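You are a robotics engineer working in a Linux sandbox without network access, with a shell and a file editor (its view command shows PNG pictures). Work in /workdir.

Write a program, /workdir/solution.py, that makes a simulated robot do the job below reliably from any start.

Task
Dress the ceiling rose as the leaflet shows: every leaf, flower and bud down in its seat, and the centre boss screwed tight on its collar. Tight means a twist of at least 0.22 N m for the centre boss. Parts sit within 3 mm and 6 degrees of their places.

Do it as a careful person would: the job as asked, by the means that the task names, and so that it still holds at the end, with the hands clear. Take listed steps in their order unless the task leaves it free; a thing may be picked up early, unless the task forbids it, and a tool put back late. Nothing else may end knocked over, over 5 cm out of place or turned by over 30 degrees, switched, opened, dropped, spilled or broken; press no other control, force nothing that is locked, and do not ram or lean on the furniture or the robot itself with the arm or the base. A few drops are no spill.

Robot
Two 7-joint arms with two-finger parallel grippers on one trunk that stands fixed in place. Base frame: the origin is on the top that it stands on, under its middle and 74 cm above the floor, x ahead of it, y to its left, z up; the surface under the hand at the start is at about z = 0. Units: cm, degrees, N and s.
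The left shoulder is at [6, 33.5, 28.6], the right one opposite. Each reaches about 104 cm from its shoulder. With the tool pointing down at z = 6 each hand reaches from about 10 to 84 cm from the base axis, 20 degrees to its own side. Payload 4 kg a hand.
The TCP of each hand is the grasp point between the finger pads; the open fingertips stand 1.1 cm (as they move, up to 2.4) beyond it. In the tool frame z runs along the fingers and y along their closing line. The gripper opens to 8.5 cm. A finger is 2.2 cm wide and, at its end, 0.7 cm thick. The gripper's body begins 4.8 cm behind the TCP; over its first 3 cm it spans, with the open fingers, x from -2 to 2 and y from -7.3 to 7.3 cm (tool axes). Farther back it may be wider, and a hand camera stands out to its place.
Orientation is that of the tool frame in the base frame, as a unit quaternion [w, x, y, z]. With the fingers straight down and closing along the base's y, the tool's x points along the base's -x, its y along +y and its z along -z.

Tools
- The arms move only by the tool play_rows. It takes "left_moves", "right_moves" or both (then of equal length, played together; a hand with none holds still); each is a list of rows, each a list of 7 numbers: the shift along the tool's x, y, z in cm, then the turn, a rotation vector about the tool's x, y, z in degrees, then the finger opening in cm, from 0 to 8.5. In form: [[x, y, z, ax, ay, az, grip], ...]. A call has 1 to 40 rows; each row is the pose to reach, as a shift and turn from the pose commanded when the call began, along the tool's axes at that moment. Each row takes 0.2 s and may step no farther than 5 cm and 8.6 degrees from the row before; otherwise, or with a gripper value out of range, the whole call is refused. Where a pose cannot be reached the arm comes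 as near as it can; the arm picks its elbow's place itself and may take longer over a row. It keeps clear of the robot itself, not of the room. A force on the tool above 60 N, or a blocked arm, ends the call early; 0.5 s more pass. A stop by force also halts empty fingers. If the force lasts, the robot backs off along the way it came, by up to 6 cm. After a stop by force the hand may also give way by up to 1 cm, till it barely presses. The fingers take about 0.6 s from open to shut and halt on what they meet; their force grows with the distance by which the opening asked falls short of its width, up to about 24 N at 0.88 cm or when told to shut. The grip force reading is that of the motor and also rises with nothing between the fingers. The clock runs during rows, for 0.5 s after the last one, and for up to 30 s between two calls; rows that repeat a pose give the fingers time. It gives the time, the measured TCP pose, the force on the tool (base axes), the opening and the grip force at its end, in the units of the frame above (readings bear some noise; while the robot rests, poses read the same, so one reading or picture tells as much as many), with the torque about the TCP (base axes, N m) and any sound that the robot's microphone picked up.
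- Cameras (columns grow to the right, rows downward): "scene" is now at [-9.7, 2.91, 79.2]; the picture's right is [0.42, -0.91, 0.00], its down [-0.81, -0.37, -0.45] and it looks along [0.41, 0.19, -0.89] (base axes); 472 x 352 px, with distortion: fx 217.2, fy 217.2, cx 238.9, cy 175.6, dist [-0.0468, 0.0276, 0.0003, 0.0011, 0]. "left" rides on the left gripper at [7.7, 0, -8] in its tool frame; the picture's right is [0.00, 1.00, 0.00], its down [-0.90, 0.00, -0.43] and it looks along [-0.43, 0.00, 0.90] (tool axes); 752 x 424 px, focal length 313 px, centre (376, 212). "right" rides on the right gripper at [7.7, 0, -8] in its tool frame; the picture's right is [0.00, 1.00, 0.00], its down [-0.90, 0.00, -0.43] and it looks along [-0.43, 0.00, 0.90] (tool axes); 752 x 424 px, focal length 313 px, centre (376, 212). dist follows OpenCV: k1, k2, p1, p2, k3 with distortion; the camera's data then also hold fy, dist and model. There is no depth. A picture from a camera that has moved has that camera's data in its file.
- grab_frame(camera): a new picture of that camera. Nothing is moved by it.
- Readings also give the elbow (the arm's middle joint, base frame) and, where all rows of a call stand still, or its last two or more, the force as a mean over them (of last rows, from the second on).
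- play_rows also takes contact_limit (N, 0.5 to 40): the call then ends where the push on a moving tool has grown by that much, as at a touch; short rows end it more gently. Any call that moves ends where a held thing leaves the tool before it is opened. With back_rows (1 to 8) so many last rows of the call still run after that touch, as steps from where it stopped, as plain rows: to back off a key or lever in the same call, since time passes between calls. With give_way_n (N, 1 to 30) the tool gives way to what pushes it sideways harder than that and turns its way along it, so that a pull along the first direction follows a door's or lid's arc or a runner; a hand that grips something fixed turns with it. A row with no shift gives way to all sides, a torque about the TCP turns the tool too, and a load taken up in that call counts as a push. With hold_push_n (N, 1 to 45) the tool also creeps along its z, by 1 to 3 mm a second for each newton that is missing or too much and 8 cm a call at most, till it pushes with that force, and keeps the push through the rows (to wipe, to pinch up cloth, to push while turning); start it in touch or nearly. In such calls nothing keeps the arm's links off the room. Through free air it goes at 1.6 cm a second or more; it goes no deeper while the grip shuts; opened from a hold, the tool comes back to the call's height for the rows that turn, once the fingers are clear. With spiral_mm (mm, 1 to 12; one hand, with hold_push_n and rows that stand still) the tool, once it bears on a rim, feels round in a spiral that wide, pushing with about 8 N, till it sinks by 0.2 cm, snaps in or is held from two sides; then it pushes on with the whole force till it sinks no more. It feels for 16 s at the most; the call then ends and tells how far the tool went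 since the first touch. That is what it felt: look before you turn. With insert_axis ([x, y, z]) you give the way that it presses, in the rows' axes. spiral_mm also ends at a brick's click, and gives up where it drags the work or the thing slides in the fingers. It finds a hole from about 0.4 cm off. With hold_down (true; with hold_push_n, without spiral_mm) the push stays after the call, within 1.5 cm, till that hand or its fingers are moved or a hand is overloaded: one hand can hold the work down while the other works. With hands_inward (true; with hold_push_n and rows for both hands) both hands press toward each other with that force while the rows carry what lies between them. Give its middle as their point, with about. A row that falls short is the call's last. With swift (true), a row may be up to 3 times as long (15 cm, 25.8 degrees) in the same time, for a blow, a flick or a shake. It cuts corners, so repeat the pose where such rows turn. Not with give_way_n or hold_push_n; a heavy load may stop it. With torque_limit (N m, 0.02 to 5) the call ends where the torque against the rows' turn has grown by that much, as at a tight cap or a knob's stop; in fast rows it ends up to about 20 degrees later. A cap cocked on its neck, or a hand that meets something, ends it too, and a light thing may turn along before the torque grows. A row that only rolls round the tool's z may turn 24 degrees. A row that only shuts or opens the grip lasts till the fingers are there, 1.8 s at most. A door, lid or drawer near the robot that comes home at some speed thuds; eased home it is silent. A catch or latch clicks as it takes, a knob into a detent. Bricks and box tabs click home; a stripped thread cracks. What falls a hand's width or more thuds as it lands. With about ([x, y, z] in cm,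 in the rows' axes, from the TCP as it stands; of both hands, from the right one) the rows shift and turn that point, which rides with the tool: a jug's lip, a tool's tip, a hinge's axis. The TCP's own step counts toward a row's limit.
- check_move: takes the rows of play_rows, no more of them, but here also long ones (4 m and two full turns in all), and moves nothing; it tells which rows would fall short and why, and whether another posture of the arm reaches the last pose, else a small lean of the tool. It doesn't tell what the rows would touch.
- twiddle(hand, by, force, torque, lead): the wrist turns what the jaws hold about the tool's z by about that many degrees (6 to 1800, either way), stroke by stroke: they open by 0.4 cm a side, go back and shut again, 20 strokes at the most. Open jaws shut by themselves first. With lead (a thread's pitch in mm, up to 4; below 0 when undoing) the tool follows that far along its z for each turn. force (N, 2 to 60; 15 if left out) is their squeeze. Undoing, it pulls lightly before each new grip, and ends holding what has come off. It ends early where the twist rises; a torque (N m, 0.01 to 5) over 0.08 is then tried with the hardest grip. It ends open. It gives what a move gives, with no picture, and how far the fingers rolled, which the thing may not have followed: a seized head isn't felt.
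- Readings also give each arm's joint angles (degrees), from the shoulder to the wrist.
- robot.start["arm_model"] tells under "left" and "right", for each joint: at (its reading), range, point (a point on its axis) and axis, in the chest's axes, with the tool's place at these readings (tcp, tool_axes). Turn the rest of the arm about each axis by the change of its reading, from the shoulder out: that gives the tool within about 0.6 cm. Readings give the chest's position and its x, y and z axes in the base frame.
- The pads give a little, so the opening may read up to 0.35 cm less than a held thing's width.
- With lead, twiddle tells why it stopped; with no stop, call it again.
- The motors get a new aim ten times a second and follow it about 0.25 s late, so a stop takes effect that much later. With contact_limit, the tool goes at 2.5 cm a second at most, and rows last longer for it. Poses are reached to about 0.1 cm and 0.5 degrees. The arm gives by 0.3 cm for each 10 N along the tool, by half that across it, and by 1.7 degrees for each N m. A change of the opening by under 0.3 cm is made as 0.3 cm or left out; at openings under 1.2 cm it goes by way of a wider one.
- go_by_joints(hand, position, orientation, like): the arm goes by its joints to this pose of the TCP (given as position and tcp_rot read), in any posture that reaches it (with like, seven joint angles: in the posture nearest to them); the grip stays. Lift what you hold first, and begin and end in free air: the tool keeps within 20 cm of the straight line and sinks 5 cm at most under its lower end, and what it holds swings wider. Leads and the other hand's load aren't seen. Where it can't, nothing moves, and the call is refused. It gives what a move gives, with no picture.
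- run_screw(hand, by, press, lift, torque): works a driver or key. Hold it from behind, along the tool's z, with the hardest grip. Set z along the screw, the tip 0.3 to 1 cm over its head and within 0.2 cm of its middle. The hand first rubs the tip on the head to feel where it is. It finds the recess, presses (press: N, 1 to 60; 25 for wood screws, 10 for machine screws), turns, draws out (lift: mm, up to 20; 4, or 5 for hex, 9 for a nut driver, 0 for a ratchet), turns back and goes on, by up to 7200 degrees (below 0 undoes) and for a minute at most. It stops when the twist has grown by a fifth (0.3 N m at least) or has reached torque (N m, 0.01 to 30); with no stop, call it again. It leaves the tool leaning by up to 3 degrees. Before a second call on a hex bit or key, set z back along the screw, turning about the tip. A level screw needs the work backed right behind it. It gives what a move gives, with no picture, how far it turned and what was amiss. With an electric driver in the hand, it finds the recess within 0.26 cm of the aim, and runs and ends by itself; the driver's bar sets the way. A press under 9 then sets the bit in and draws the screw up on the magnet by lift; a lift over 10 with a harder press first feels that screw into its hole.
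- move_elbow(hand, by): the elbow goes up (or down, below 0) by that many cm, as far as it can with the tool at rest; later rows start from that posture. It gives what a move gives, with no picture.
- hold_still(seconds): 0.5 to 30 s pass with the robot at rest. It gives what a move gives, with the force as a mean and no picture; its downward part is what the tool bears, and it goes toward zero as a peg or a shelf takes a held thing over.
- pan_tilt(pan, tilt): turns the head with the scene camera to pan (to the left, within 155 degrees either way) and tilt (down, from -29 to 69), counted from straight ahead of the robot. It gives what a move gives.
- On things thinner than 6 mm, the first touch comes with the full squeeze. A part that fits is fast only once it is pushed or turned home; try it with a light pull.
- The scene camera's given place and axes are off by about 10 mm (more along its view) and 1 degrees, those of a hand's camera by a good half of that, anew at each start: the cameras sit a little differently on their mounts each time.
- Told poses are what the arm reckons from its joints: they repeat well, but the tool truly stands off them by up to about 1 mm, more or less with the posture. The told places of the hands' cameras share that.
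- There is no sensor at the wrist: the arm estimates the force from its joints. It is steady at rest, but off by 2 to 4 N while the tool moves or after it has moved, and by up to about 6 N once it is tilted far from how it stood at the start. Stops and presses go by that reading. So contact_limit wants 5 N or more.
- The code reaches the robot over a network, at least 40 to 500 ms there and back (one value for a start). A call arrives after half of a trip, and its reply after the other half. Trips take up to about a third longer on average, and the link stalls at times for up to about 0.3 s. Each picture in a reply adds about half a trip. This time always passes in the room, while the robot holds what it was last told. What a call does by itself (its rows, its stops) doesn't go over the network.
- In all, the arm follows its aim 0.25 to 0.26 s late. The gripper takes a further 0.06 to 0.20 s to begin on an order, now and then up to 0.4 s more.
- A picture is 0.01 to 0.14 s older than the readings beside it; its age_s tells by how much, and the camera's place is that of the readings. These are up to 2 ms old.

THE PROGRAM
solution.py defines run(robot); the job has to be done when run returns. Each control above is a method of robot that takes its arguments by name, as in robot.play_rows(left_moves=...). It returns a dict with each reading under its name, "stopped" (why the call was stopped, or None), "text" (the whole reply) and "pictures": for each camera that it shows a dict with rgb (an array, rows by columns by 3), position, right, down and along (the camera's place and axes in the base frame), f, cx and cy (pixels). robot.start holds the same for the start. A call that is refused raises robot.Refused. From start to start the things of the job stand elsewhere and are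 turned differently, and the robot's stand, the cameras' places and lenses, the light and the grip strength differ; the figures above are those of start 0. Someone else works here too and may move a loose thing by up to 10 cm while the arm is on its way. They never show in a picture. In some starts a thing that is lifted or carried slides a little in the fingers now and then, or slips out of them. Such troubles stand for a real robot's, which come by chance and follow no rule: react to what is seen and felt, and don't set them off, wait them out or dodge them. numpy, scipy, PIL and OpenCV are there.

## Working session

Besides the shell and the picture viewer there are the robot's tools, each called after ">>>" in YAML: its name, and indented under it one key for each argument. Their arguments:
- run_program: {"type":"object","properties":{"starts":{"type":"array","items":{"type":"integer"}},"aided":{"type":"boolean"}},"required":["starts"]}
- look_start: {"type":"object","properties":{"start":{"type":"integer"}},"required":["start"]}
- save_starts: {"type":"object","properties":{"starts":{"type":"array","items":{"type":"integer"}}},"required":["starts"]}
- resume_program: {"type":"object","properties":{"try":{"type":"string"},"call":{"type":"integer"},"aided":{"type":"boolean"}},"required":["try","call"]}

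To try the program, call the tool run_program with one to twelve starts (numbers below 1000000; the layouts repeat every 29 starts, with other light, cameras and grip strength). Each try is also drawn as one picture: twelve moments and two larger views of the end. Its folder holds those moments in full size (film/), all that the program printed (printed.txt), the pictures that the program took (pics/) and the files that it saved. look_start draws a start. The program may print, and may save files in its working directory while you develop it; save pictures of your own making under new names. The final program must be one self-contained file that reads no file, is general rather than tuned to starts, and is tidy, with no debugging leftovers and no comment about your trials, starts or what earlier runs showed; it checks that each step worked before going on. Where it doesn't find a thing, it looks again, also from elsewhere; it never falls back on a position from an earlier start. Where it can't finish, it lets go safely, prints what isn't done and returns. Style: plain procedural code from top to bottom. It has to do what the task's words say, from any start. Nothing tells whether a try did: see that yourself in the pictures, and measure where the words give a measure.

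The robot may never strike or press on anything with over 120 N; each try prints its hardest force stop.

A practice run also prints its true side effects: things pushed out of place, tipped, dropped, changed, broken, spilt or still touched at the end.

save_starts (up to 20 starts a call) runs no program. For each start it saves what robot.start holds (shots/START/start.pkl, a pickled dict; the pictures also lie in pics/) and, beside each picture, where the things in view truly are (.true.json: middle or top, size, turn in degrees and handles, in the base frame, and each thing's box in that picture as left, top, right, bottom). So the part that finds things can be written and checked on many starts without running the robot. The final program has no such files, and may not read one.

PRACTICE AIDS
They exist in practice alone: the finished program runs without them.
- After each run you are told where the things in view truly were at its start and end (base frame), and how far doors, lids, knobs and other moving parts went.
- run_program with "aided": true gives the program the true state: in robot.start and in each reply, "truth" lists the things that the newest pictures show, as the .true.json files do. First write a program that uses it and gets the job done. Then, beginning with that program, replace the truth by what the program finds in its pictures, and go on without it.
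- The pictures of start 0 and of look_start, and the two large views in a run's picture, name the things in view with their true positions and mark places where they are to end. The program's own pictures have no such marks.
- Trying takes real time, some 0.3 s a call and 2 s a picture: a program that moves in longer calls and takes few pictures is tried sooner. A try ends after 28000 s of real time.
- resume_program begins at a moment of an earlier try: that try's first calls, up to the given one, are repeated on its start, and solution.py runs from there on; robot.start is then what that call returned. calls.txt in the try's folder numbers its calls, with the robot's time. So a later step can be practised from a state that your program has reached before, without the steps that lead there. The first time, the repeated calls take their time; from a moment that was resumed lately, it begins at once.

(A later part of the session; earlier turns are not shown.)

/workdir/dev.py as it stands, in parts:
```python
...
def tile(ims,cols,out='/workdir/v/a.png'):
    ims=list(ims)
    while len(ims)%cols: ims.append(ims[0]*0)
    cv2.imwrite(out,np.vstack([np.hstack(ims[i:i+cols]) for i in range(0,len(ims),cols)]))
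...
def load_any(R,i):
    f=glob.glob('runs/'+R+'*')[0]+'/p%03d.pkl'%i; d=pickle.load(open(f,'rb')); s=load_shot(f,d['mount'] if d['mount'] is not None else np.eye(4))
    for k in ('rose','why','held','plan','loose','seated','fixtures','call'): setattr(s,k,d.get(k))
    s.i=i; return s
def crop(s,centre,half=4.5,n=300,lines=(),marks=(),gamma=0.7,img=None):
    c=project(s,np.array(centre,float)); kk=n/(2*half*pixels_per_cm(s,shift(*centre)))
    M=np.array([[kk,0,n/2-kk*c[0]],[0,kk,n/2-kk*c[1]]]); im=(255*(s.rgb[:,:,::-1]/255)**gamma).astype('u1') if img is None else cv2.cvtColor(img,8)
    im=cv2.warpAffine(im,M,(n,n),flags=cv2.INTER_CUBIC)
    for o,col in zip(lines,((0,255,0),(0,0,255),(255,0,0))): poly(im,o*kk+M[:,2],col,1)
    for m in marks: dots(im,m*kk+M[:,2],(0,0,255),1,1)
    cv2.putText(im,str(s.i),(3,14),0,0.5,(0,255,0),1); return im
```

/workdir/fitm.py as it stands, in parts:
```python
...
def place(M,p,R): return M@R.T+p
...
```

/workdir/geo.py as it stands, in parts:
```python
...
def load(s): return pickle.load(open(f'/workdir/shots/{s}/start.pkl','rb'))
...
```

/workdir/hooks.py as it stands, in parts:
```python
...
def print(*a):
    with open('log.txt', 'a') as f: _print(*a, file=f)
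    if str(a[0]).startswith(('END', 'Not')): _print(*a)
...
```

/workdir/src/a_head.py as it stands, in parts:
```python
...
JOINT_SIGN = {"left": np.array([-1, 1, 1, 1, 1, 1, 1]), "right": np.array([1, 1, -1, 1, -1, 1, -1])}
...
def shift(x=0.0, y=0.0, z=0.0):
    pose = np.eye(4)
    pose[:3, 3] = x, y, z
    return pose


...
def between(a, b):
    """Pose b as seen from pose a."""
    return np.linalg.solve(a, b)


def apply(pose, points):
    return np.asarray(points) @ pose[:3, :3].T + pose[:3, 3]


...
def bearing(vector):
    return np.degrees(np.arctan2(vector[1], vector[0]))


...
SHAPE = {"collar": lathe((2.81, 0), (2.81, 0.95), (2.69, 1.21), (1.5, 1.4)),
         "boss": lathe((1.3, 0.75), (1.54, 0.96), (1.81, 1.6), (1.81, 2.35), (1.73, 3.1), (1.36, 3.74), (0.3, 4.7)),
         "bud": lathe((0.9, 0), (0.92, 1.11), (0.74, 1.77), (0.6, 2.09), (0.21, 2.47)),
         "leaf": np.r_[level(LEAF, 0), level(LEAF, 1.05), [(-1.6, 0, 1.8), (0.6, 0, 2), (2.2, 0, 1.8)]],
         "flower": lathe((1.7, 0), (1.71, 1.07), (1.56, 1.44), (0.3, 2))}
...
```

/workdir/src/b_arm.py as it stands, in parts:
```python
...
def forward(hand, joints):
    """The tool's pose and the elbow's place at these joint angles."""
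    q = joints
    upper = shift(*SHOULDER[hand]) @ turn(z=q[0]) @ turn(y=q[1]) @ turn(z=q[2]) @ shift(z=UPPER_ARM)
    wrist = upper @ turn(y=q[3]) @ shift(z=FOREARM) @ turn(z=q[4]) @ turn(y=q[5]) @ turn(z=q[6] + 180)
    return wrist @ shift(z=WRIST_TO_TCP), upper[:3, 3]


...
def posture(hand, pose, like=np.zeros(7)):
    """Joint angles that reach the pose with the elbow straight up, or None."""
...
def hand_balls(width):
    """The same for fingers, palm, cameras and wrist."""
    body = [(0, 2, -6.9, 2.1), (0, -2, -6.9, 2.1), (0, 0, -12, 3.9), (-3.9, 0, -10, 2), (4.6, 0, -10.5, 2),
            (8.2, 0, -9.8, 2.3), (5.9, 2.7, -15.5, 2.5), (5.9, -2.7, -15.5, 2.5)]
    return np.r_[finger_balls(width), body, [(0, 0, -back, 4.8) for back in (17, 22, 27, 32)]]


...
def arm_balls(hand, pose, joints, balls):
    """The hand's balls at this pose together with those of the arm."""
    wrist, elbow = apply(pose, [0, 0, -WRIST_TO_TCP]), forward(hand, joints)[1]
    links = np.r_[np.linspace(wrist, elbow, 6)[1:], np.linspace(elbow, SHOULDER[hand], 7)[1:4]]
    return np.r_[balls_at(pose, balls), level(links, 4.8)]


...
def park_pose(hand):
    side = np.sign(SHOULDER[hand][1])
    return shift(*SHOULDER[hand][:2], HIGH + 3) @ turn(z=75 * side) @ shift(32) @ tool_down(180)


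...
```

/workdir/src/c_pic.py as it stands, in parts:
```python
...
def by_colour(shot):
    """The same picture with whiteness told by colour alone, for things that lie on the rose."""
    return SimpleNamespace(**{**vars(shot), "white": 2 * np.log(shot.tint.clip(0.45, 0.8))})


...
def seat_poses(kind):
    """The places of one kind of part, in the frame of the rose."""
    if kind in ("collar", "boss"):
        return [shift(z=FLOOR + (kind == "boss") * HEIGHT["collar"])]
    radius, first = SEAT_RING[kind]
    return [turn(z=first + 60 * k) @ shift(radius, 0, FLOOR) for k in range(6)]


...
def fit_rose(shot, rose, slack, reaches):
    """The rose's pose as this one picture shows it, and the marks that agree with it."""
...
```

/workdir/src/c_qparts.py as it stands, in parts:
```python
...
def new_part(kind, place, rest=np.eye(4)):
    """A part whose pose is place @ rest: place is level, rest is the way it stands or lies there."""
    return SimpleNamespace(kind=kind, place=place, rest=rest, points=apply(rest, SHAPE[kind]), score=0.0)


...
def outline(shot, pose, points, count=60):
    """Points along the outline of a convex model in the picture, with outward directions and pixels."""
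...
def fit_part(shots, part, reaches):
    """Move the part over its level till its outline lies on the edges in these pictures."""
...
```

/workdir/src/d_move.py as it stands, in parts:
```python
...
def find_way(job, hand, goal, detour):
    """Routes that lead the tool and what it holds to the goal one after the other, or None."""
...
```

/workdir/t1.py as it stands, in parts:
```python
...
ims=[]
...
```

View /workdir/v/a.png

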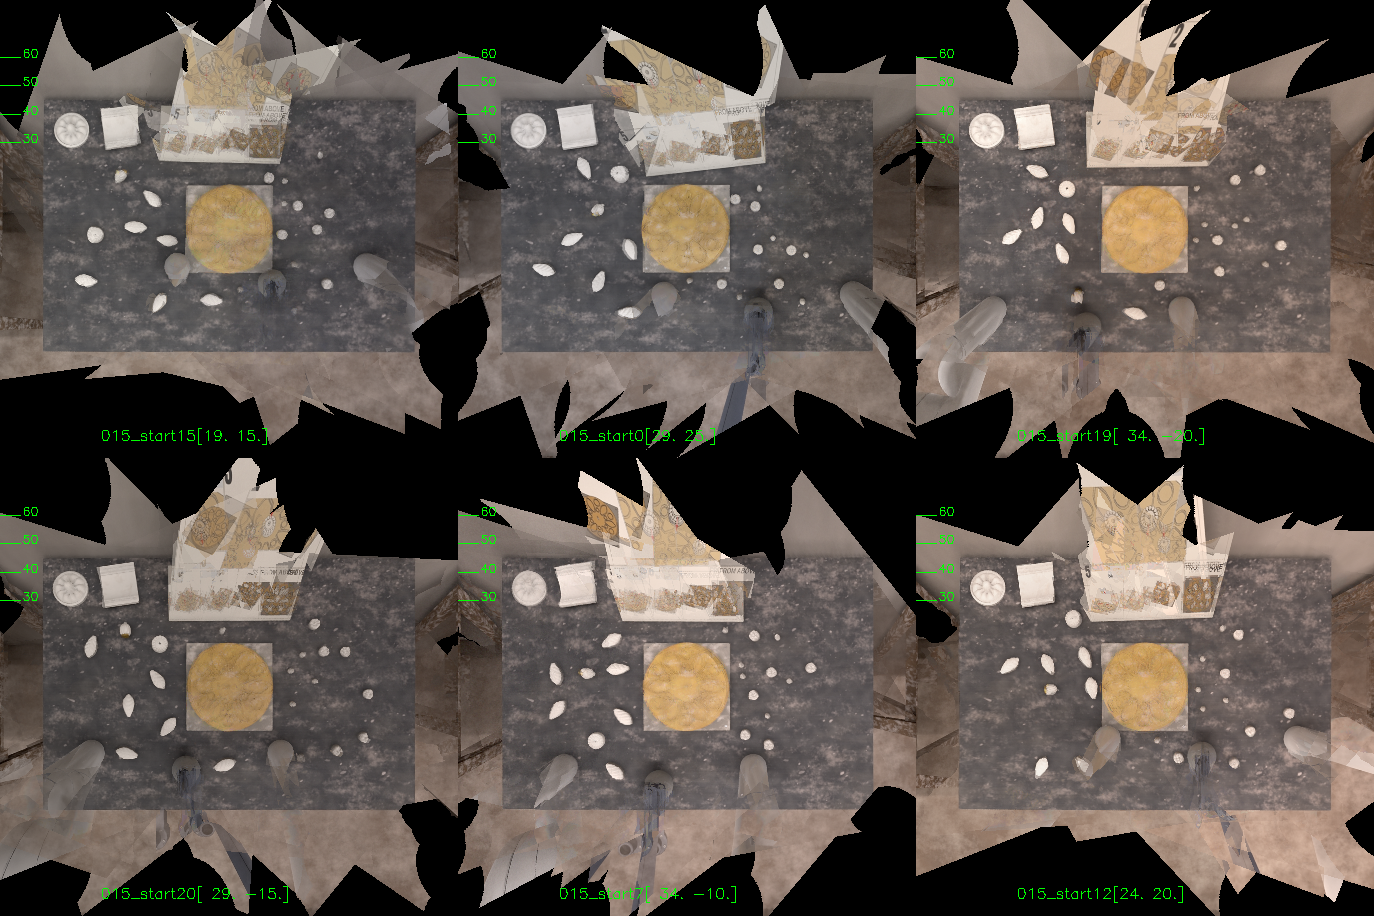

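```bash
cd /workdir; export OMP_NUM_THREADS=1; cat > t.py <<'E'
from dev import *
np.set_printoptions(precision=0,suppress=True,linewidth=200)
def setr(job,h,pose,q,w):
    x,y,z,ww=Rotation.from_matrix(pose[:3,:3]).as_quat()
    job.reading={h+'_position':pose[:3,3],h+'_tcp_rot':[ww,x,y,z],h+'_joint angles':q*JOINT_SIGN[h],h+'_width':w}
def show(job,h,routes):
    for st in routes:
        for pose,q in st:
            b=arm_balls(h,pose,q,hand_balls(3.5)); print('   ',pose[:3,3],(pose[:3,2]*10),q,'xmax',round((b[:,0]+b[:,3]).max()-job.rose[h][0,3]), 'elbow',forward(h,q)[1])
for R,c in (('015_start0',217),('015_start15',291),('015_start15',401),('015_start15',462)):
    job=SimpleNamespace(**pickle.load(open(f'runs/{R}/job{c:04d}.pkl','rb'))); p=job.plan; h=p.hand
    job.loose=[q for q in job.loose if q is not p.part]
    t0=shift(z=4.2)@p.place@p.hold.tool; setr(job,h,t0,posture(h,t0),3.5)
    t=shift(z=4.2)@p.goal@p.rest@between(p.part.rest,p.hold.tool)
    print(R,c,h); show(job,h,find_way(job,h,t,False))
    setr(job,h,t,posture(h,t),4.8); job.loose.append(new_part('boss',p.goal)); print('  park'); show(job,h,find_way(job,h,park_pose(h),False))
E
python3 t.py
```

```text
015_start0 217 left
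    [35. 56.  7.] [-3.  3. -9.] [ 19.  37.   0. 112.  31.  49.  37.] xmax 22 elbow [30. 41. 62.]
    [49. 49. 23.] [  0.   1. -10.] [18. 22.  0. 93.  3. 62. 37.] xmax 29 elbow [21. 38. 68.]
    [62. 49. 23.] [ 4.  1. -9.] [18. 27.  0. 91. -5. 40. 16.] xmax 39 elbow [24. 39. 66.]
    [70. 56. 23.] [ 6.  3. -8.] [ 18.  49.   0.  98. -43.  -7.  27.] xmax 45 elbow [36. 43. 56.]
    [70. 66.  9.] [ 5.  6. -6.] [ 17.  52.   0.  93. -67. -26.  23.] xmax 45 elbow [38. 43. 54.]
    [62. 73.  9.] [ 2.  8. -6.] [ 17.  56.   0.  88. -92. -45.  20.] xmax 39 elbow [39. 43. 52.]
    [50. 72.  8.] [-3.  8. -6.] [  17.   57.    0.   84. -117.  -65.   19.] xmax 35 elbow [40. 43. 51.]
    [39. 63.  7.] [-7.  5. -6.] [  16.   61.    0.   80. -141.  -84.   14.] xmax 37 elbow [41. 43. 49.]
    [34. 49.  7.] [-9.  0. -4.] [  16.   67.    0.   75. -165. -101.   10.] xmax 39 elbow [43. 44. 45.]
    [34. 49.  7.] [-9.  0. -4.] [  16.   67.    0.   75. -165. -101.   10.] xmax 39 elbow [43. 44. 45.]
  park
    [34. 49.  8.] [-9.  0. -4.] [  16.   66.    0.   75. -165. -102.   10.] xmax 39 elbow [43. 44. 46.]
    [40. 67. 11.] [-6.  3. -7.] [  23.   54.    0.   77. -145.  -82.   12.] xmax 36 elbow [37. 46. 54.]
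    [48. 82. 14.] [-2.  7. -7.] [  31.   49.    0.   79. -125.  -56.    9.] xmax 31 elbow [33. 49. 56.]
    [55. 91. 18.] [ 2.  8. -6.] [  38.   42.    0.   82. -103.  -31.    6.] xmax 29 elbow [28. 50. 60.]
    [58. 92. 22.] [ 5.  7. -5.] [ 45.  34.   0.  84. -83.  -8.   5.] xmax 32 elbow [22. 50. 63.]
    [56. 87. 26.] [ 7.  5. -5.] [ 53.  26.   0.  87. -62.  15.   4.] xmax 30 elbow [17. 48. 66.]
    [48. 80. 29.] [ 7.  3. -7.] [ 60.  17.   0.  89. -41.  39.   2.] xmax 22 elbow [12. 44. 69.]
    [33. 73. 33.] [ 4.  2. -9.] [ 68.  10.   0.  96. -22.  56.   4.] xmax 8 elbow [ 9. 40. 70.]
    [14. 64. 37.] [ -0.  -0. -10.] [75.  1.  0. 94.  0. 85. -0.] xmax -8 elbow [ 6. 34. 71.]
    [14. 64. 37.] [ -0.  -0. -10.] [75.  1.  0. 94.  0. 85.  0.] xmax -8 elbow [ 6. 34. 71.]
015_start15 291 left
    [36. 53.  7.] [ 3. -3. -9.] [ 55.  33.   0. 124. -49.  36. -42.] xmax 21 elbow [19. 52. 64.]
    [44. 46. 26.] [ 4. -3. -9.] [ 41.  33.   0. 123. -58.  36. -18.] xmax 30 elbow [23. 48. 64.]
    [51. 37. 29.] [ 4. -4. -8.] [ 28.  33.   0. 121. -68.  36.   6.] xmax 36 elbow [26. 44. 64.]
    [55. 26. 31.] [ 4. -5. -8.] [ 14.  33.   0. 119. -77.  36.  29.] xmax 39 elbow [28. 38. 64.]
    [56. 14. 33.] [ 4. -6. -7.] [ -0.  33.   0. 117. -87.  37.  53.] xmax 43 elbow [29. 33. 64.]
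    [54.  2. 33.] [ 3. -7. -7.] [-14.  34.   0. 116. -96.  37.  77.] xmax 42 elbow [29. 27. 64.]
    [ 48. -10.  33.] [ 2. -8. -6.] [ -28.   34.    0.  114. -106.   37.  100.] xmax 36 elbow [27. 22. 64.]
    [ 40. -21.  31.] [ 1. -9. -5.] [ -42.   34.    0.  112. -115.   38.  124.] xmax 27 elbow [23. 17. 63.]
    [ 30. -30.  24.] [-0. -9. -4.] [ -56.   34.    0.  110. -125.   38.  148.] xmax 18 elbow [19. 13. 63.]
    [ 30. -30.  24.] [-0. -9. -4.] [ -56.   34.    0.  110. -125.   38.  148.] xmax 18 elbow [19. 13. 63.]
    [ 30. -30.  24.] [-0. -9. -4.] [ -56.   34.    0.  110. -125.   38.  148.] xmax 18 elbow [19. 13. 63.]
    [ 30. -22.  22.] [-0. -7. -7.] [ -54.   37.    0.  111. -103.   26.  129.] xmax 19 elbow [21. 13. 62.]
    [ 34. -15.  20.] [ 1. -5. -9.] [-52.  40.   0. 112. -81.  13. 110.] xmax 22 elbow [23. 12. 61.]
    [40. -9. 22.] [ 2. -3. -9.] [-50.  43.   0. 113. -59.   1.  91.] xmax 27 elbow [24. 11. 60.]
    [46. -7. 26.] [ 4. -3. -9.] [-48.  45.   0. 114. -37. -11.  72.] xmax 31 elbow [26. 11. 58.]
    [50. -8. 24.] [ 5. -4. -8.] [-46.  48.   0. 115. -15. -24.  52.] xmax 34 elbow [28. 10. 57.]
    [ 49. -13.  22.] [ 5. -6. -7.] [-44.  51.   0. 116.   8. -36.  33.] xmax 34 elbow [29. 10. 55.]
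    [ 44. -17.  11.] [ 3. -8. -6.] [-43.  46.   0. 118.  33. -42.   9.] xmax 30 elbow [28. 13. 58.]
    [ 35. -20.   7.] [-0. -9. -4.] [-41.  57.   0. 118.  52. -60.  -5.] xmax 23 elbow [33. 10. 52.]
    [ 35. -20.   7.] [-0. -9. -4.] [-41.  57.   0. 118.  52. -60.  -5.] xmax 23 elbow [33. 10. 52.]
  park
    [ 35. -20.  23.] [-0. -9. -4.] [-41.  57.   0. 118.  52. -60.  -5.] xmax 23 elbow [33. 10. 52.]
    [52. -9. 28.] [ 3. -7. -6.] [-28.  51.   0. 115.  46. -44.  -4.] xmax 38 elbow [35. 18. 55.]
    [64.  8. 32.] [ 6. -5. -7.] [-15.  44.   0. 113.  40. -28.  -4.] xmax 49 elbow [34. 25. 59.]
    [69. 27. 34.] [ 7. -1. -7.] [ -2.  38.   0. 110.  34. -12.  -3.] xmax 53 elbow [32. 32. 62.]
    [66. 46. 34.] [ 6.  1. -8.] [ 11.  32.   0. 107.  29.   4.  -3.] xmax 50 elbow [28. 37. 64.]
    [57. 60. 31.] [ 4.  3. -9.] [24. 18.  0. 93. 12. 39. 10.] xmax 44 elbow [18. 38. 69.]
    [45. 69. 27.] [ 2.  4. -9.] [36. 17.  0. 99. 15. 42.  1.] xmax 34 elbow [16. 40. 69.]
    [33. 72. 30.] [  0.   3. -10.] [49. 12.  0. 96. 11. 57. -0.] xmax 22 elbow [12. 40. 70.]
    [22. 69. 34.] [ -0.   2. -10.] [62.  7.  0. 95.  6. 71. -0.] xmax 11 elbow [ 8. 37. 70.]
    [14. 64. 37.] [ -0.  -0. -10.] [75.  1.  0. 94.  0. 85. -0.] xmax 2 elbow [ 6. 34. 71.]
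    [14. 64. 37.] [ -0.  -0. -10.] [75.  1.  0. 94.  0. 85.  0.] xmax 2 elbow [ 6. 34. 71.]
015_start15 401 right
    [ 31. -25.   7.] [-4.  0. -9.] [ 12.  36.   0. 116.   6.  54.   7.] xmax 31 elbow [ 30. -28.  63.]
    [ 39. -36.   7.] [ -2.  -2. -10.] [  3.  32.   0. 116. -13.  43.   2.] xmax 32 elbow [ 29. -32.  64.]
    [ 46. -42.   7.] [  1.  -2. -10.] [ -6.  43.   0. 120. -39.  16.   3.] xmax 36 elbow [ 34. -36.  59.]
    [ 49. -42.   7.] [  2.  -0. -10.] [-14.  46.   0. 122. -61.  -4.   1.] xmax 36 elbow [ 35. -40.  58.]
    [ 48. -38.   7.] [ 3.  3. -9.] [-23.  50.   0. 124. -83. -23.  -0.] xmax 33 elbow [ 36. -45.  56.]
    [ 41. -31.   7.] [ 2.  6. -7.] [ -31.   53.    0.  126. -106.  -42.   -2.] xmax 28 elbow [ 35. -51.  54.]
    [ 31. -26.   7.] [-0.  9. -4.] [ -40.   57.    0.  128. -128.  -61.   -4.] xmax 19 elbow [ 33. -56.  52.]
    [ 31. -26.   7.] [ 0.  9. -4.] [ -40.   57.    0.  128. -128.  -61.   -4.] xmax 19 elbow [ 33. -56.  52.]
  park
    [ 31. -26.   7.] [-0.  9. -4.] [ -40.   56.    0.  128. -129.  -62.   -3.] xmax 19 elbow [ 33. -55.  52.]
    [ 44. -46.  12.] [ 4.  4. -8.] [ -46.   47.    0.  122. -107.  -37.   -3.] xmax 29 elbow [ 28. -55.  57.]
    [ 44. -70.  17.] [ 4. -2. -9.] [-52.  38.   0. 117. -85. -12.  -3.] xmax 29 elbow [ 22. -53.  62.]
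    [ 32. -85.  22.] [ 1. -6. -8.] [-58.  29.   0. 111. -64.  12.  -2.] xmax 22 elbow [ 17. -50.  65.]
    [ 18. -86.  27.] [-2. -5. -8.] [-63.  18.   0. 103. -40.  39.  -5.] xmax 11 elbow [ 12. -45.  69.]
    [ 12. -76.  32.] [-2. -3. -9.] [-69.  10.   0.  98. -21.  63.  -2.] xmax 5 elbow [  8. -40.  70.]
    [ 14. -64.  37.] [ -0.   0. -10.] [-75.   1.   0.  94.  -0.  85.  -0.] xmax 2 elbow [  6. -34.  71.]
    [ 14. -64.  37.] [ -0.   0. -10.] [-75.   1.   0.  94.  -0.  85.   0.] xmax 2 elbow [  6. -34.  71.]
015_start15 462 left
    [ 27. -33.   7.] [-0. -4. -9.] [ -67.   51.    0.   79.  -24.   28. -135.] xmax 15 elbow [19.  3. 55.]
    [ 30. -31.   7.] [ 2. -5. -8.] [ -69.   48.    0.   90.  -11.    9. -111.] xmax 17 elbow [17.  4. 57.]
    [ 32. -29.   7.] [ 3. -6. -7.] [-70.  47.   0. 102. -26. -13. -59.] xmax 20 elbow [17.  4. 57.]
    [ 32. -27.   7.] [ 4. -7. -6.] [-71.  50.   0. 114. -17. -37. -32.] xmax 18 elbow [16.  3. 56.]
    [ 30. -24.   7.] [ 4. -8. -4.] [-72.  56.   0. 125. -12. -65.  -0.] xmax 15 elbow [17. -0. 52.]
    [ 30. -24.   7.] [ 4. -8. -4.] [-72.  56.   0. 125. -12. -65.  -0.] xmax 15 elbow [17. -0. 52.]
  park
    [ 30. -24.   8.] [ 4. -8. -4.] [-72.  55.   0. 125. -12. -64.  -0.] xmax 15 elbow [16.  0. 53.]
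    [ 42. -18.  24.] [ 6. -6. -5.] [-59.  26.   0. 119. -22. -24.  13.] xmax 26 elbow [15. 17. 66.]
    [52. -9. 29.] [ 6. -5. -6.] [-46.  46.   0. 119. -10. -38.  -0.] xmax 36 elbow [27. 11. 58.]
    [60.  2. 32.] [ 6. -3. -7.] [-32.  41.   0. 116.  -9. -24.  -0.] xmax 44 elbow [30. 18. 60.]
    [64. 14. 33.] [ 6. -2. -8.] [-19.  17.   0.  98.   3.  25. -11.] xmax 47 elbow [17. 29. 69.]
    [65. 27. 33.] [ 6. -1. -8.] [-5. 16.  0. 94. -1. 35. -6.] xmax 49 elbow [18. 32. 69.]
    [62. 40. 33.] [ 5.  0. -9.] [ 8. 15.  0. 92. -2. 43. -4.] xmax 47 elbow [17. 35. 69.]
    [56. 51. 32.] [ 4.  1. -9.] [21. 14.  0. 92. -3. 51. -2.] xmax 42 elbow [16. 37. 69.]
    [47. 60. 29.] [  3.   1. -10.] [35. 14.  0. 97. -3. 52. -1.] xmax 33 elbow [14. 39. 69.]
    [36. 65. 32.] [  2.   1. -10.] [48. 10.  0. 95. -2. 63. -0.] xmax 23 elbow [11. 38. 70.]
    [25. 66. 34.] [  1.   1. -10.] [62.  6.  0. 94. -1. 74. -0.] xmax 12 elbow [ 8. 37. 70.]
    [14. 64. 37.] [ -0.  -0. -10.] [75.  1.  0. 94. -0. 85. -0.] xmax 2 elbow [ 6. 34. 71.]
    [14. 64. 37.] [ -0.  -0. -10.] [75.  1.  0. 94.  0. 85.  0.] xmax 2 elbow [ 6. 34. 71.]
```

```bash
cd /workdir; sed -n 420,460p runs/015_start15/calls.txt | awk '{printf "%s:%s ", $1,$4}'; echo; grep -n -B3 -A6 REFUSED runs/015_start15/log.txt | cut -c1-120 | head -30; for s in 19 20; do grep -B3 -A3 REFUSED runs/015_start$s/log.txt | cut -c1-120; done; sed -n 255,272p runs/015_start19/calls.txt | awk '{printf "%s:%s ", $1,$4}'; echo;  sed -n 248,268p runs/015_start20/calls.txt | awk '{printf "%s:%s ", $1,$4}'; ls runs/015_start19/job0[23]* runs/015_start20/job0[23]*
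```

```text
420:play_rows 421:play_rows 422:play_rows 423:play_rows 424:grab_frame 425:play_rows 426:play_rows 427:play_rows 428:play_rows 429:go_by_joints 430:go_by_joints 431:go_by_joints 432:go_by_joints 433:go_by_joints 434:go_by_joints 435:go_by_joints 436:go_by_joints 437:go_by_joints 438:go_by_joints 439:go_by_joints 440:go_by_joints 441:go_by_joints 442:go_by_joints 443:go_by_joints 444:go_by_joints 445:go_by_joints 446:go_by_joints 447:play_rows 448:go_by_joints 449:go_by_joints 450:go_by_joints 451:go_by_joints 452:go_by_joints 453:go_by_joints 454:go_by_joints 455:go_by_joints 456:play_rows 457:play_rows 458:play_rows 459:play_rows 460:go_by_joints 
113-   NOTE 429 go_by_joints None {'stops so far': 1}
114-   NOTE 430 go_by_joints None {'stops so far': 1}
115-   NOTE 431 go_by_joints None {'stops so far': 1}
116:   REFUSED 432 go_by_joints it found no way there; nothing moved
117-   via 1
118-   NOTE 433 go_by_joints None {'stops so far': 1}
119-   NOTE 434 go_by_joints None {'stops so far': 1}
120-   NOTE 435 go_by_joints None {'stops so far': 1}
121-   NOTE 436 go_by_joints None {'stops so far': 1}
122-   NOTE 437 go_by_joints None {'stops so far': 1}
123-   NOTE 438 go_by_joints None {'stops so far': 1}
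124-   NOTE 439 go_by_joints None {'stops so far': 1}
125-   NOTE 440 go_by_joints None {'stops so far': 1}
126:   REFUSED 441 go_by_joints it found no way there; nothing moved
127-   via 1
128-   NOTE 442 go_by_joints None {'stops so far': 1}
129-   NOTE 443 go_by_joints None {'stops so far': 1}
130-   NOTE 444 go_by_joints None {'stops so far': 1}
131-   NOTE 445 go_by_joints None {'stops so far': 1}
132-   NOTE 446 go_by_joints None {'stops so far': 1}
133-   NOTE 447 go_by_joints None {'stops so far': 1}
134-   NOTE 448 go_by_joints None {'stops so far': 1}
135:   REFUSED 449 go_by_joints it found no way there; nothing moved
136-   TRAVEL FAILED 449 right [ 30.99 -26.13   6.79]
137-   NOTE 450 play_rows None {'stops so far': 1}
138-   NOTE 451 go_by_joints None {'stops so far': 1}
139-   NOTE 452 go_by_joints None {'stops so far': 1}
140-   NOTE 453 go_by_joints None {'stops so far': 1}
141-   NOTE 454 go_by_joints None {'stops so far': 1}
MOVE c226 p37 t363 boss right [11.2  2.9] pitch20 w3.55 -> [18. 16.] s3.1
   sink 0.01 w3.48
MOVE c247 p39 t403 boss right [18.  15.9] pitch26 w3.55 -> [14. 12.] s3.1
   REFUSED 267 go_by_joints it found no way there; nothing moved
   via 1
   sink 0.12 w3.48
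MOVE c278 p41 t456 boss right [14.  11.9] pitch0 w3.55 -> 0 s3.4
   sink 0.02 w5.41
   sits True 0.99 [ 0.08 -0.07] true ollar d[0.1  0.12] z2.6 tilt0
MOVE c230 p36 t348 boss left [48.3 20.8] pitch26 w3.55 -> [41.  9.] s2.2
   REFUSED 261 go_by_joints it found no way there; nothing moved
   via 1
   sink -0.05 w3.49
MOVE c270 p38 t410 boss left [40.9  9. ] pitch0 w3.55 -> 0 s3.4
--
   TRAVEL FAILED 757 right [24.9   9.11  6.27]
   TRAVEL FAILED 757 right [25.08  9.02  6.27]
   via 3
   REFUSED 761 go_by_joints it found no way there; nothing moved
   via 3
   sink 0.00 w7.62
MOVE c792 p92 t1294 leaf right [28.9  9. ] pitch0 w4.0 -> 4 s3.2
255:play_rows 256:play_rows 257:grab_frame 258:play_rows 259:play_rows 260:play_rows 261:play_rows 262:go_by_joints 263:go_by_joints 264:go_by_joints 265:go_by_joints 266:go_by_joints 267:go_by_joints 268:go_by_joints 269:go_by_joints 270:go_by_joints 271:go_by_joints 272:go_by_joints 
248:play_rows 249:play_rows 250:play_rows 251:play_rows 252:grab_frame 253:play_rows 254:play_rows 255:play_rows 256:play_rows 257:go_by_joints 258:go_by_joints 259:go_by_joints 260:go_by_joints 261:go_by_joints 262:go_by_joints 263:go_by_joints 264:go_by_joints 265:go_by_joints 266:play_rows 267:play_rows 268:play_rows runs/015_start19/job0226.pkl
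runs/015_start19/job0247.pkl
runs/015_start19/job0278.pkl
runs/015_start19/job0316.pkl
runs/015_start19/job0342.pkl
runs/015_start19/job0374.pkl
runs/015_start20/job0230.pkl
runs/015_start20/job0270.pkl
runs/015_start20/job0305.pkl
runs/015_start20/job0333.pkl
runs/015_start20/job0374.pkl
```

```bash
cd /workdir; export OMP_NUM_THREADS=1; python3 lg.py 015_start19 015_start12 | cut -c1-420 | sed 's/the commanded pose[^|]*//g'
```

```text
===== 015_start12
TRAVEL FAILED 38 left [20.43 17.94 10.  ] | TRAVEL FAILED 48 left [24.88 24.25 10.  ]
ROUND 187 collar1 boss1 bud6 leaf6 flower6
MOVE c276 p39 t463 boss right [ 24. -16.] pitch0 w3.55 -> 0 s2.7 | sink 0.75 0.87 0.74 0.88 0.80 0.93 0.81 0.85 0.96 0.98 0.98 0.97 0.99 0.98 0.97 0.96 0.97 0.35
MOVE c391 p42 t638 boss right [ 24. -16.] pitch0 w3.55 -> 0 s3.3 | PICK FAILED 395 4.75 1.0
MOVE c428 p45 t700 boss right [ 24. -16.] pitch0 w3.55 -> 0 s2.7 | PICK FAILED 449 4.75 1.0
MOVE c487 p48 t801 boss right [ 24. -16.] pitch0 w3.55 -> 0 s2.7 | PICK FAILED 508 4.75 1.0
MOVE c544 p51 t902 boss right [ 24. -16.] pitch0 w3.55 -> 0 s2.7 | sink 0.53 | NOTE 582 twiddle None {'fingers rolled': 1020.0, 'strokes': 6} | NOTE 583 twiddle TQ {'fingers rolled': 399.0, 'strokes': 5} | NOTE 584 twiddle TQ {'fingers rolled': 1.0, 'strokes': 2} | sits False 0.31 [0.02 0.09]
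MOVE c647 p63 t1186 bud right [16.7  0. ] pitch0 w1.8 -> 5 s3.4 | sink 0.49 0.76 0.37 0.56 0.51 0.82 0.35 0.52 0.67 0.80 0.37 0.80 0.33 0.78 0.61 0.80 0.74 0.36
MOVE c943 p94 t1634 leaf right [23.6 38.4] pitch-10 w7.6 -> [20. -4.] s2.2 | sink 0.28
MOVE c982 p96 t1700 leaf right [20. -4.] pitch0 w4.0 -> 3 s3.4 | sink 0.40 0.38 0.37 0.41 0.44 0.43 0.39 0.33 0.38 0.46 0.25 | sits True 0.85 [-0.2  -0.04] true leaf d[0.21 0.13] z2.5 tilt5
MOVE c1101 p102 t1888 leaf right [20. -4.] pitch0 w4.0 -> 1 s2.7 | NOTE 1133 go_by_joints stopped (right hand): the held thing left the tool | LOOK ABOUT 1134 104 [22.24  3.47  9.21] | loose 8 seated 12
MOVE c1140 p106 t1951 leaf right [15.3 -0.7] pitch0 w4.0 -> 1 s3.3 | sink -0.08 | sits False 0.74 [0.28 0.  ] true leaf d[-0.03  0.65] z2.6 tilt180
MOVE c1305 p124 t2206 flower left [  8.7 -16.8] pitch8 w3.4 -> 0 s1.8 | sink 0.30 0.51 0.28 0.43 0.26 | sits True 1.00 [-0.08  0.09] true flower d[-0.1   0.07] z2.6 tilt0
MOVE c1366 p128 t2302 flower left [ 15.2 -30.1] pitch16 w3.4 -> 4 s1.1 | NO LOCAL ROSE | sink 0.08 | sits True 1.00 [-0.08 -0.06] true flower d[-0.03 -0.03] z2.6 tilt0
MOVE c1400 p132 t2354 flower right [ -2.4 -11.2] pitch16 w3.4 -> 2 s0.7 | PICK FAILED 1430 4.72 1.0
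MOVE c1430 p133 t2400 flower right [ -1.9 -11. ] pitch8 w3.4 -> 2 s0.8 | TRAVEL FAILED 1441 right [18.54 29.5   7.01] | sink -0.00
MOVE c1458 p135 t2445 flower right [20. -4.] pitch0 w3.4 -> 3 s3.1 | NO LOCAL ROSE | sink 0.03 | sits True 1.00 [-0.01 -0.04] true flower d[0.1  0.02] z2.6 tilt0
MOVE c1483 p139 t2480 flower right [-0.5  8.4] pitch-30 w3.4 -> [20. -4.] s1.3 | PICK FAILED 1486 4.75 1.0
MOVE c1486 p140 t2485 flower right [-0.1  8.2] pitch-46 w3.4 -> [20. -4.] s1.2 | NOTE 1495 play_rows None {'right hand out of reach, approached as far as the arm can': "row 3 (row 3: the arm would meet the robot's body; short by 0. | LOOK ABOUT 1497 142 [-0.13  8.19  0.  ] | loose 1 seated 19 | PICK FAILED 1508 8.53 1.0
MOVE c1508 p144 t2518 flower left [-0.4  8.2] pitch45 w3.4 -> [20. -4.] s0.6 | TRAVEL FAILED 1520 left [-3.05 10.34  8.41] | PICK FAILED 1520 4.72 0.98
ROUND 1619 collar0 boss0 bud0 leaf0 flower1
MOVE c1619 p158 t2687 flower right [-0.4  8.4] pitch-46 w3.4 -> [20. -4.] s1.3 | PICK FAILED 1626 4.72 1.0
ROUND 1729 collar0 boss0 bud0 leaf0 flower1
MOVE c1729 p173 t2848 flower right [-0.3  8.3] pitch-46 w3.4 -> [20. -4.] s1.2 | PICK FAILED 1735 4.72 1.0
Not finished: a flower could not be brought to its seat
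END 1735 174 2862.7 seated 19 cpu 50
clean moves 20
===== 015_start19
ROUND 192 collar1 boss1 bud6 leaf6 flower6
MOVE c247 p39 t403 boss right [18.  15.9] pitch26 w3.55 -> [14. 12.] s3.1 | REFUSED 267 go_by_joints it found no way there; nothing moved | sink 0.12
MOVE c278 p41 t456 boss right [14.  11.9] pitch0 w3.55 -> 0 s3.4 | sink 0.62 | NOTE 309 twiddle None {'fingers rolled': 880.0, 'strokes': 6} | NOTE 310 twiddle TQ {'fingers rolled': 553.0, 'strokes': 6} | NOTE 311 twiddle TQ {'fingers rolled': 0.0, 'strokes': 2} | sits False 0.25 [-0.03  0.16]
MOVE c374 p53 t724 bud right [ 35.1 -51.2] pitch0 w1.8 -> 0 s3.4 | sink 0.35 0.51 0.09 | sits True 0.86 [-0.1   0.02] true bud d[ 0.05 -0.05] z2.6 tilt0
MOVE c411 p57 t776 bud right [ 21.8 -61.7] pitch0 w1.8 -> 1 s3.3 | sink 0.23 | sits True 0.99 [-0.16 -0.  ] true bud d[ 0.03 -0.1 ] z2.6 tilt0
MOVE c449 p61 t826 bud right [ 35.4 -40.7] pitch0 w1.8 -> 4 s3.2 | LOOK ABOUT 461 63 [ 35.62 -40.7    0.  ] | loose 14 seated 6 | PICK FAILED 468 8.53 1.0
MOVE c468 p65 t849 bud right [ 33.6 -49.5] pitch0 w1.8 -> 4 s3.3 | sink 0.20 | sits True 1.00 [ 0.09 -0.02] true bud d[ 0.06 -0.13] z2.6 tilt0
MOVE c631 p89 t1090 leaf right [54.  17.4] pitch0 w4.0 -> 2 s3.1 | sink 0.25 | sits True 1.00 [-0.01 -0.03] true leaf d[ 0.03 -0.08] z2.6 tilt0
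MOVE c669 p93 t1142 leaf right [  4.7 -15.9] pitch16 w4.0 -> 3 s1.1 | PICK FAILED 674 5.31 0.99
MOVE c674 p94 t1150 leaf left [  5.3 -16.5] pitch20 w7.6 -> [ 10. -12.] s2.6 | LOOK ABOUT 697 95 [  5.28 -16.5    0.  ] | loose 7 seated 13 | PICK FAILED 705 8.53 0.45
MOVE c723 p99 t1230 leaf left [ 10.  -12.1] pitch0 w4.0 -> 3 s3.1 | sink 0.50 0.51 0.51 0.52 0.51 0.53 0.51 0.52 0.51 0.53 0.45 0.55 0.51 0.52 0.54 0.53 0.51 0.04
MOVE c826 p102 t1388 leaf left [30.   3.9] pitch0 w4.0 -> 3 s3.4 | sink 0.49 0.48 0.48 0.48 0.49 0.48 0.50 0.44 0.48 0.51 0.45 0.49 0.48 0.47 0.50 0.50 0.47 0.04
MOVE c932 p105 t1544 leaf left [30.   3.9] pitch0 w4.0 -> 3 s3.4 | sink 0.46 0.47 0.39 0.43 0.46 0.45 0.47 0.45 0.44 0.46 0.47 0.45 0.46 0.44 0.45 0.46 0.45 -0.02
MOVE c1038 p108 t1702 leaf left [30.   3.9] pitch0 w4.0 -> 3 s3.4 | sink 0.48 0.48 0.45 0.48 0.50 0.48 0.49 0.47 0.48 0.47 0.42 0.50 0.49 0.49 0.42 0.48 0.48 0.02
MOVE c1157 p111 t1875 leaf left [30.   3.9] pitch0 w4.0 -> 3 s3.4 | NOTE 1168 play_rows stopped in row 5 (left hand): the held thing left the tool | LOOK ABOUT 1169 113 [29.59  3.63  6.99] | loose 7 seated 13
MOVE c1177 p115 t1900 leaf left [30.6  3.8] pitch0 w4.0 -> 3 s3.3 | sink 0.32 0.22 | sits True 0.98 [-0.16  0.04] true leaf d[0.05 0.09] z2.5 tilt5
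MOVE c1211 p119 t1961 flower right [ 30.5 -45.6] pitch0 w3.4 -> 5 s2.5 | sink 0.26 | sits True 1.00 [ 0.   -0.04] true flower d[ 0.06 -0.13] z2.6 tilt0
MOVE c1340 p135 t2149 flower right [ 19.4 -45.8] pitch16 w3.4 -> 3 s1.7 | sink 0.48 0.46 0.25 | sits True 0.96 [0.06 0.17]
END 1439 143 2299.2 seated 20 cpu 37
clean moves 14
```

```bash
cd /workdir; export OMP_NUM_THREADS=1; cat > inh.py <<'E'
from dev import *
def inhand(R):
    out=[]
    for f in sorted(glob.glob(glob.glob('runs/'+R+'*')[0]+'/p[0-9][0-9][0-9].pkl')):
        d=pickle.load(open(f,'rb'))
        if d['why']=='put_in_seat' and d['held'] is not None: out.append(int(f[-7:-4]))
    return out
if __name__=='__main__':
    R=sys.argv[1]; ims=[]
    for i in inhand(R):
        s=load_any(R,i); P=s.tool@s.held.pose
        if len(sys.argv)>2 and s.held.kind not in sys.argv[2]: continue
        seat=s.plan.goal
        ims.append(crop(s,apply(P,(0,0,.5)),5 if s.held.kind=='leaf' else 3.5,300,lines=[outline(s,P,SHAPE[s.held.kind])[2]]))
    tile(ims,6)
E
python3 inh.py 015_start19 leaf
```

```text
(no output)
```

View /workdir/v/a.png

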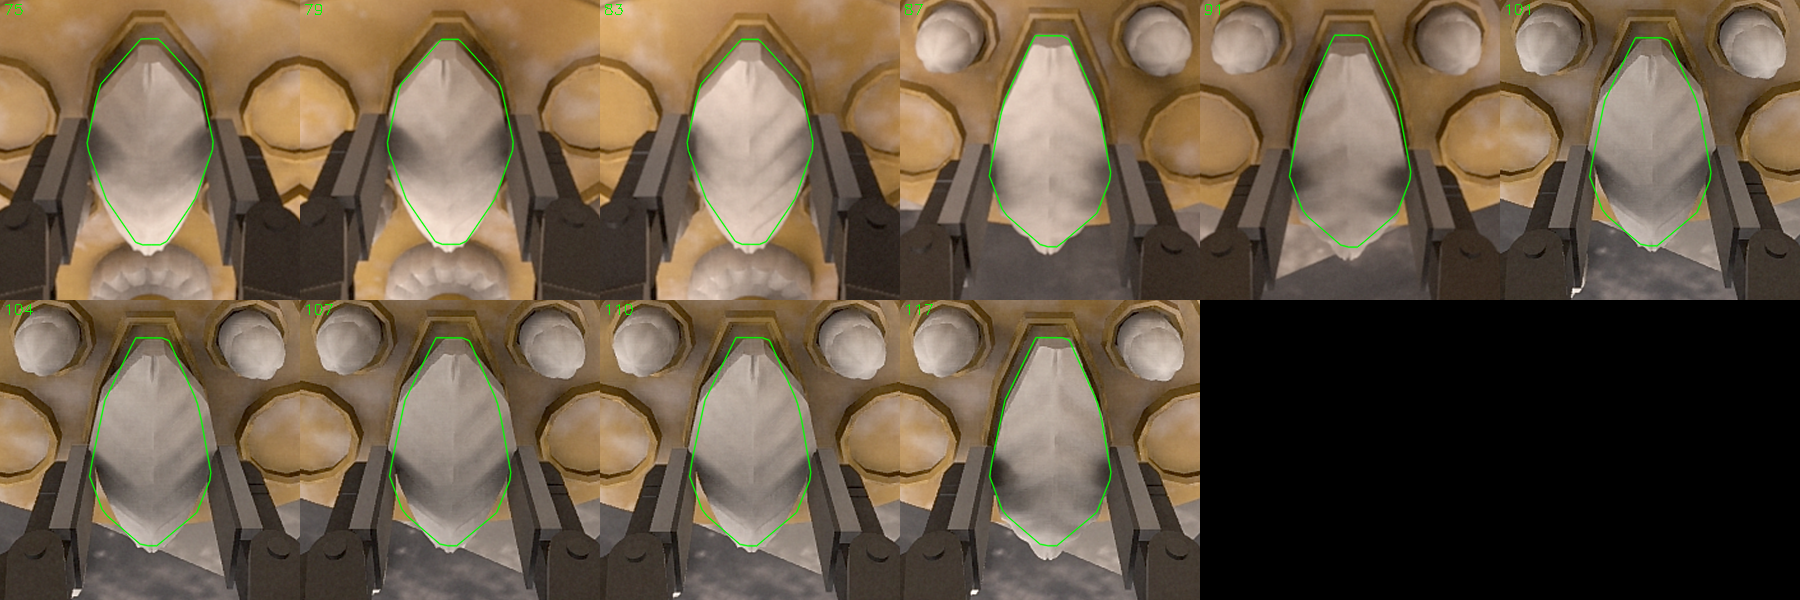

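```bash
cd /workdir; export OMP_NUM_THREADS=1; cat > t.py <<'E'
from dev import *
def pics(R,why):
    out=[]
    for f in sorted(glob.glob(glob.glob('runs/'+R+'*')[0]+'/p[0-9][0-9][0-9].pkl')):
        d=pickle.load(open(f,'rb'))
        if d['why']==why and d['held'] is None: out.append(int(f[-7:-4]))
    return out
ims=[];rows=[]
for R in ('015_start19','015_start12','015_start0','015_start20','015_start7'):
    for i in pics(R,'put_in_seat'):
        s=load_any(R,i); k,n=s.plan.seat
        rose,m=fit_rose(s,s.rose,(0.3, 0.3, 0.3, 0.5, 0.5, 0.5), (0.5, 0.25, 0.1, 0.1))
        place=rose@seat_poses(k)[n]; p=new_part(k,place); fit_part([by_colour(s)],p,(.5,.25,.15))
        d=between(place,p.place); t=min(s.truth,key=lambda t:np.hypot(*(t['centre'][:2]-place[:2,3])))
        c=between(place,s.pose)[:3,3]
        if k=='leaf': print(R,i,k,len(m[0]),'%.2f'%p.score,d[:2,3].round(2),'yaw %.1f'%bearing(d[:,0]),'cam',c.round(0),t['tilt'],t['centre'][2],t.get('turn'),round(bearing(place[:,0])))
        if k=='leaf' and (t['tilt']>1 or len(ims)<3) or k=='boss' and R!='015_start7' or (R,i) in (('015_start19',139),):
            ims.append(crop(s,apply(place,(0,0,.5)),5.5,360,lines=[outline(s,place,SHAPE[k])[2]]))
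tile(ims,5)
E
python3 t.py
```

```text
015_start19 76 leaf 134 0.99 [-0.05  0.  ] yaw -0.5 cam [ 4. -0. 18.] 0 3.6 None -30
015_start19 80 leaf 125 1.00 [-0.04  0.08] yaw 0.3 cam [ 4. -0. 18.] 0 3.6 None 30
015_start19 84 leaf 125 1.00 [-0.02 -0.  ] yaw 0.2 cam [ 4. -0. 18.] 0 3.6 None 90
015_start19 88 leaf 50 0.99 [-0.06  0.  ] yaw -0.9 cam [-3.  0. 18.] 0 3.6 None -90
015_start19 92 leaf 57 1.00 [-0.01 -0.03] yaw 0.3 cam [-3. -0. 18.] 0 3.6 None 150
015_start19 118 leaf 51 0.98 [-0.16  0.04] yaw -5.4 cam [-4. -0. 18.] 5 3.8 None -150
015_start12 85 leaf 134 0.99 [-0.03  0.02] yaw -0.2 cam [ 4.  0. 17.] 0 3.6 None -30
015_start12 89 leaf 120 1.00 [0.07 0.  ] yaw -0.1 cam [ 4. -0. 17.] 0 3.6 None -90
015_start12 93 leaf 123 1.00 [0.07 0.  ] yaw -0.5 cam [ 4.  0. 17.] 0 3.6 None 30
015_start12 99 leaf 119 0.85 [-0.2  -0.04] yaw 3.3 cam [ 4.  1. 18.] 5 3.8 None -150
015_start12 109 leaf 114 0.74 [0.28 0.  ] yaw -1.2 cam [ 4.  1. 19.] 180 3.6 None 90
015_start12 115 leaf 51 0.99 [0.07 0.05] yaw 1.1 cam [-9. -1. 17.] 0 3.6 None 150
015_start0 68 leaf 124 0.84 [ 0.06 -0.01] yaw -1.1 cam [ 4.  0. 18.] 0 3.6 None 30
015_start0 72 leaf 42 0.96 [-0.08 -0.01] yaw -0.3 cam [-3. -0. 18.] 0 3.6 None -90
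015_start0 76 leaf 100 0.91 [0.07 0.01] yaw -0.1 cam [ 4.  0. 18.] 0 3.6 None -30
015_start0 80 leaf 93 0.99 [-0.05  0.02] yaw 0.1 cam [10.  0. 17.] 0 3.6 None 90
015_start0 86 leaf 60 1.00 [ 0.03 -0.02] yaw -0.9 cam [-7. -0. 18.] 0 3.6 None 150
015_start0 92 leaf 80 1.00 [-0.02  0.04] yaw -0.1 cam [-4. -0. 20.] 0 3.6 None -150
015_start20 71 leaf 47 0.98 [-0.02 -0.09] yaw -0.3 cam [-2. -0. 17.] 0 3.6 None -30
015_start20 75 leaf 114 1.00 [-0.05 -0.07] yaw -0.5 cam [ 3. -0. 17.] 0 3.6 None 30
015_start20 79 leaf 105 1.00 [-0.03 -0.05] yaw 0.2 cam [ 3. -0. 17.] 0 3.6 None 90
015_start20 83 leaf 38 0.99 [-0.05 -0.02] yaw -0.4 cam [-3.  0. 18.] 0 3.6 None 150
015_start20 89 leaf 30 0.99 [-0.1 -0. ] yaw -0.1 cam [-3.  0. 18.] 0 3.6 None -150
015_start20 95 leaf 31 0.99 [-0.03  0.03] yaw -0.0 cam [-2. -0. 17.] 0 3.6 None -90
015_start7 71 leaf 145 0.98 [ 0.08 -0.06] yaw 0.3 cam [ 4.  0. 17.] 0 3.6 None -30
015_start7 75 leaf 50 0.98 [-0.11  0.05] yaw 0.3 cam [-3. -0. 17.] 0 3.6 None 150
015_start7 79 leaf 121 1.00 [ 0.09 -0.05] yaw -0.3 cam [ 4.  0. 17.] 0 3.6 None -90
015_start7 83 leaf 136 1.00 [-0.    0.08] yaw -0.6 cam [ 4.  1. 17.] 0 3.6 None 30
015_start7 87 leaf 37 1.00 [-0.07  0.03] yaw 0.2 cam [-3. -0. 18.] 0 3.6 None 90
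015_start7 93 leaf 37 0.98 [ 0.04 -0.02] yaw -0.3 cam [-3. -0. 17.] 0 3.6 None -150
```

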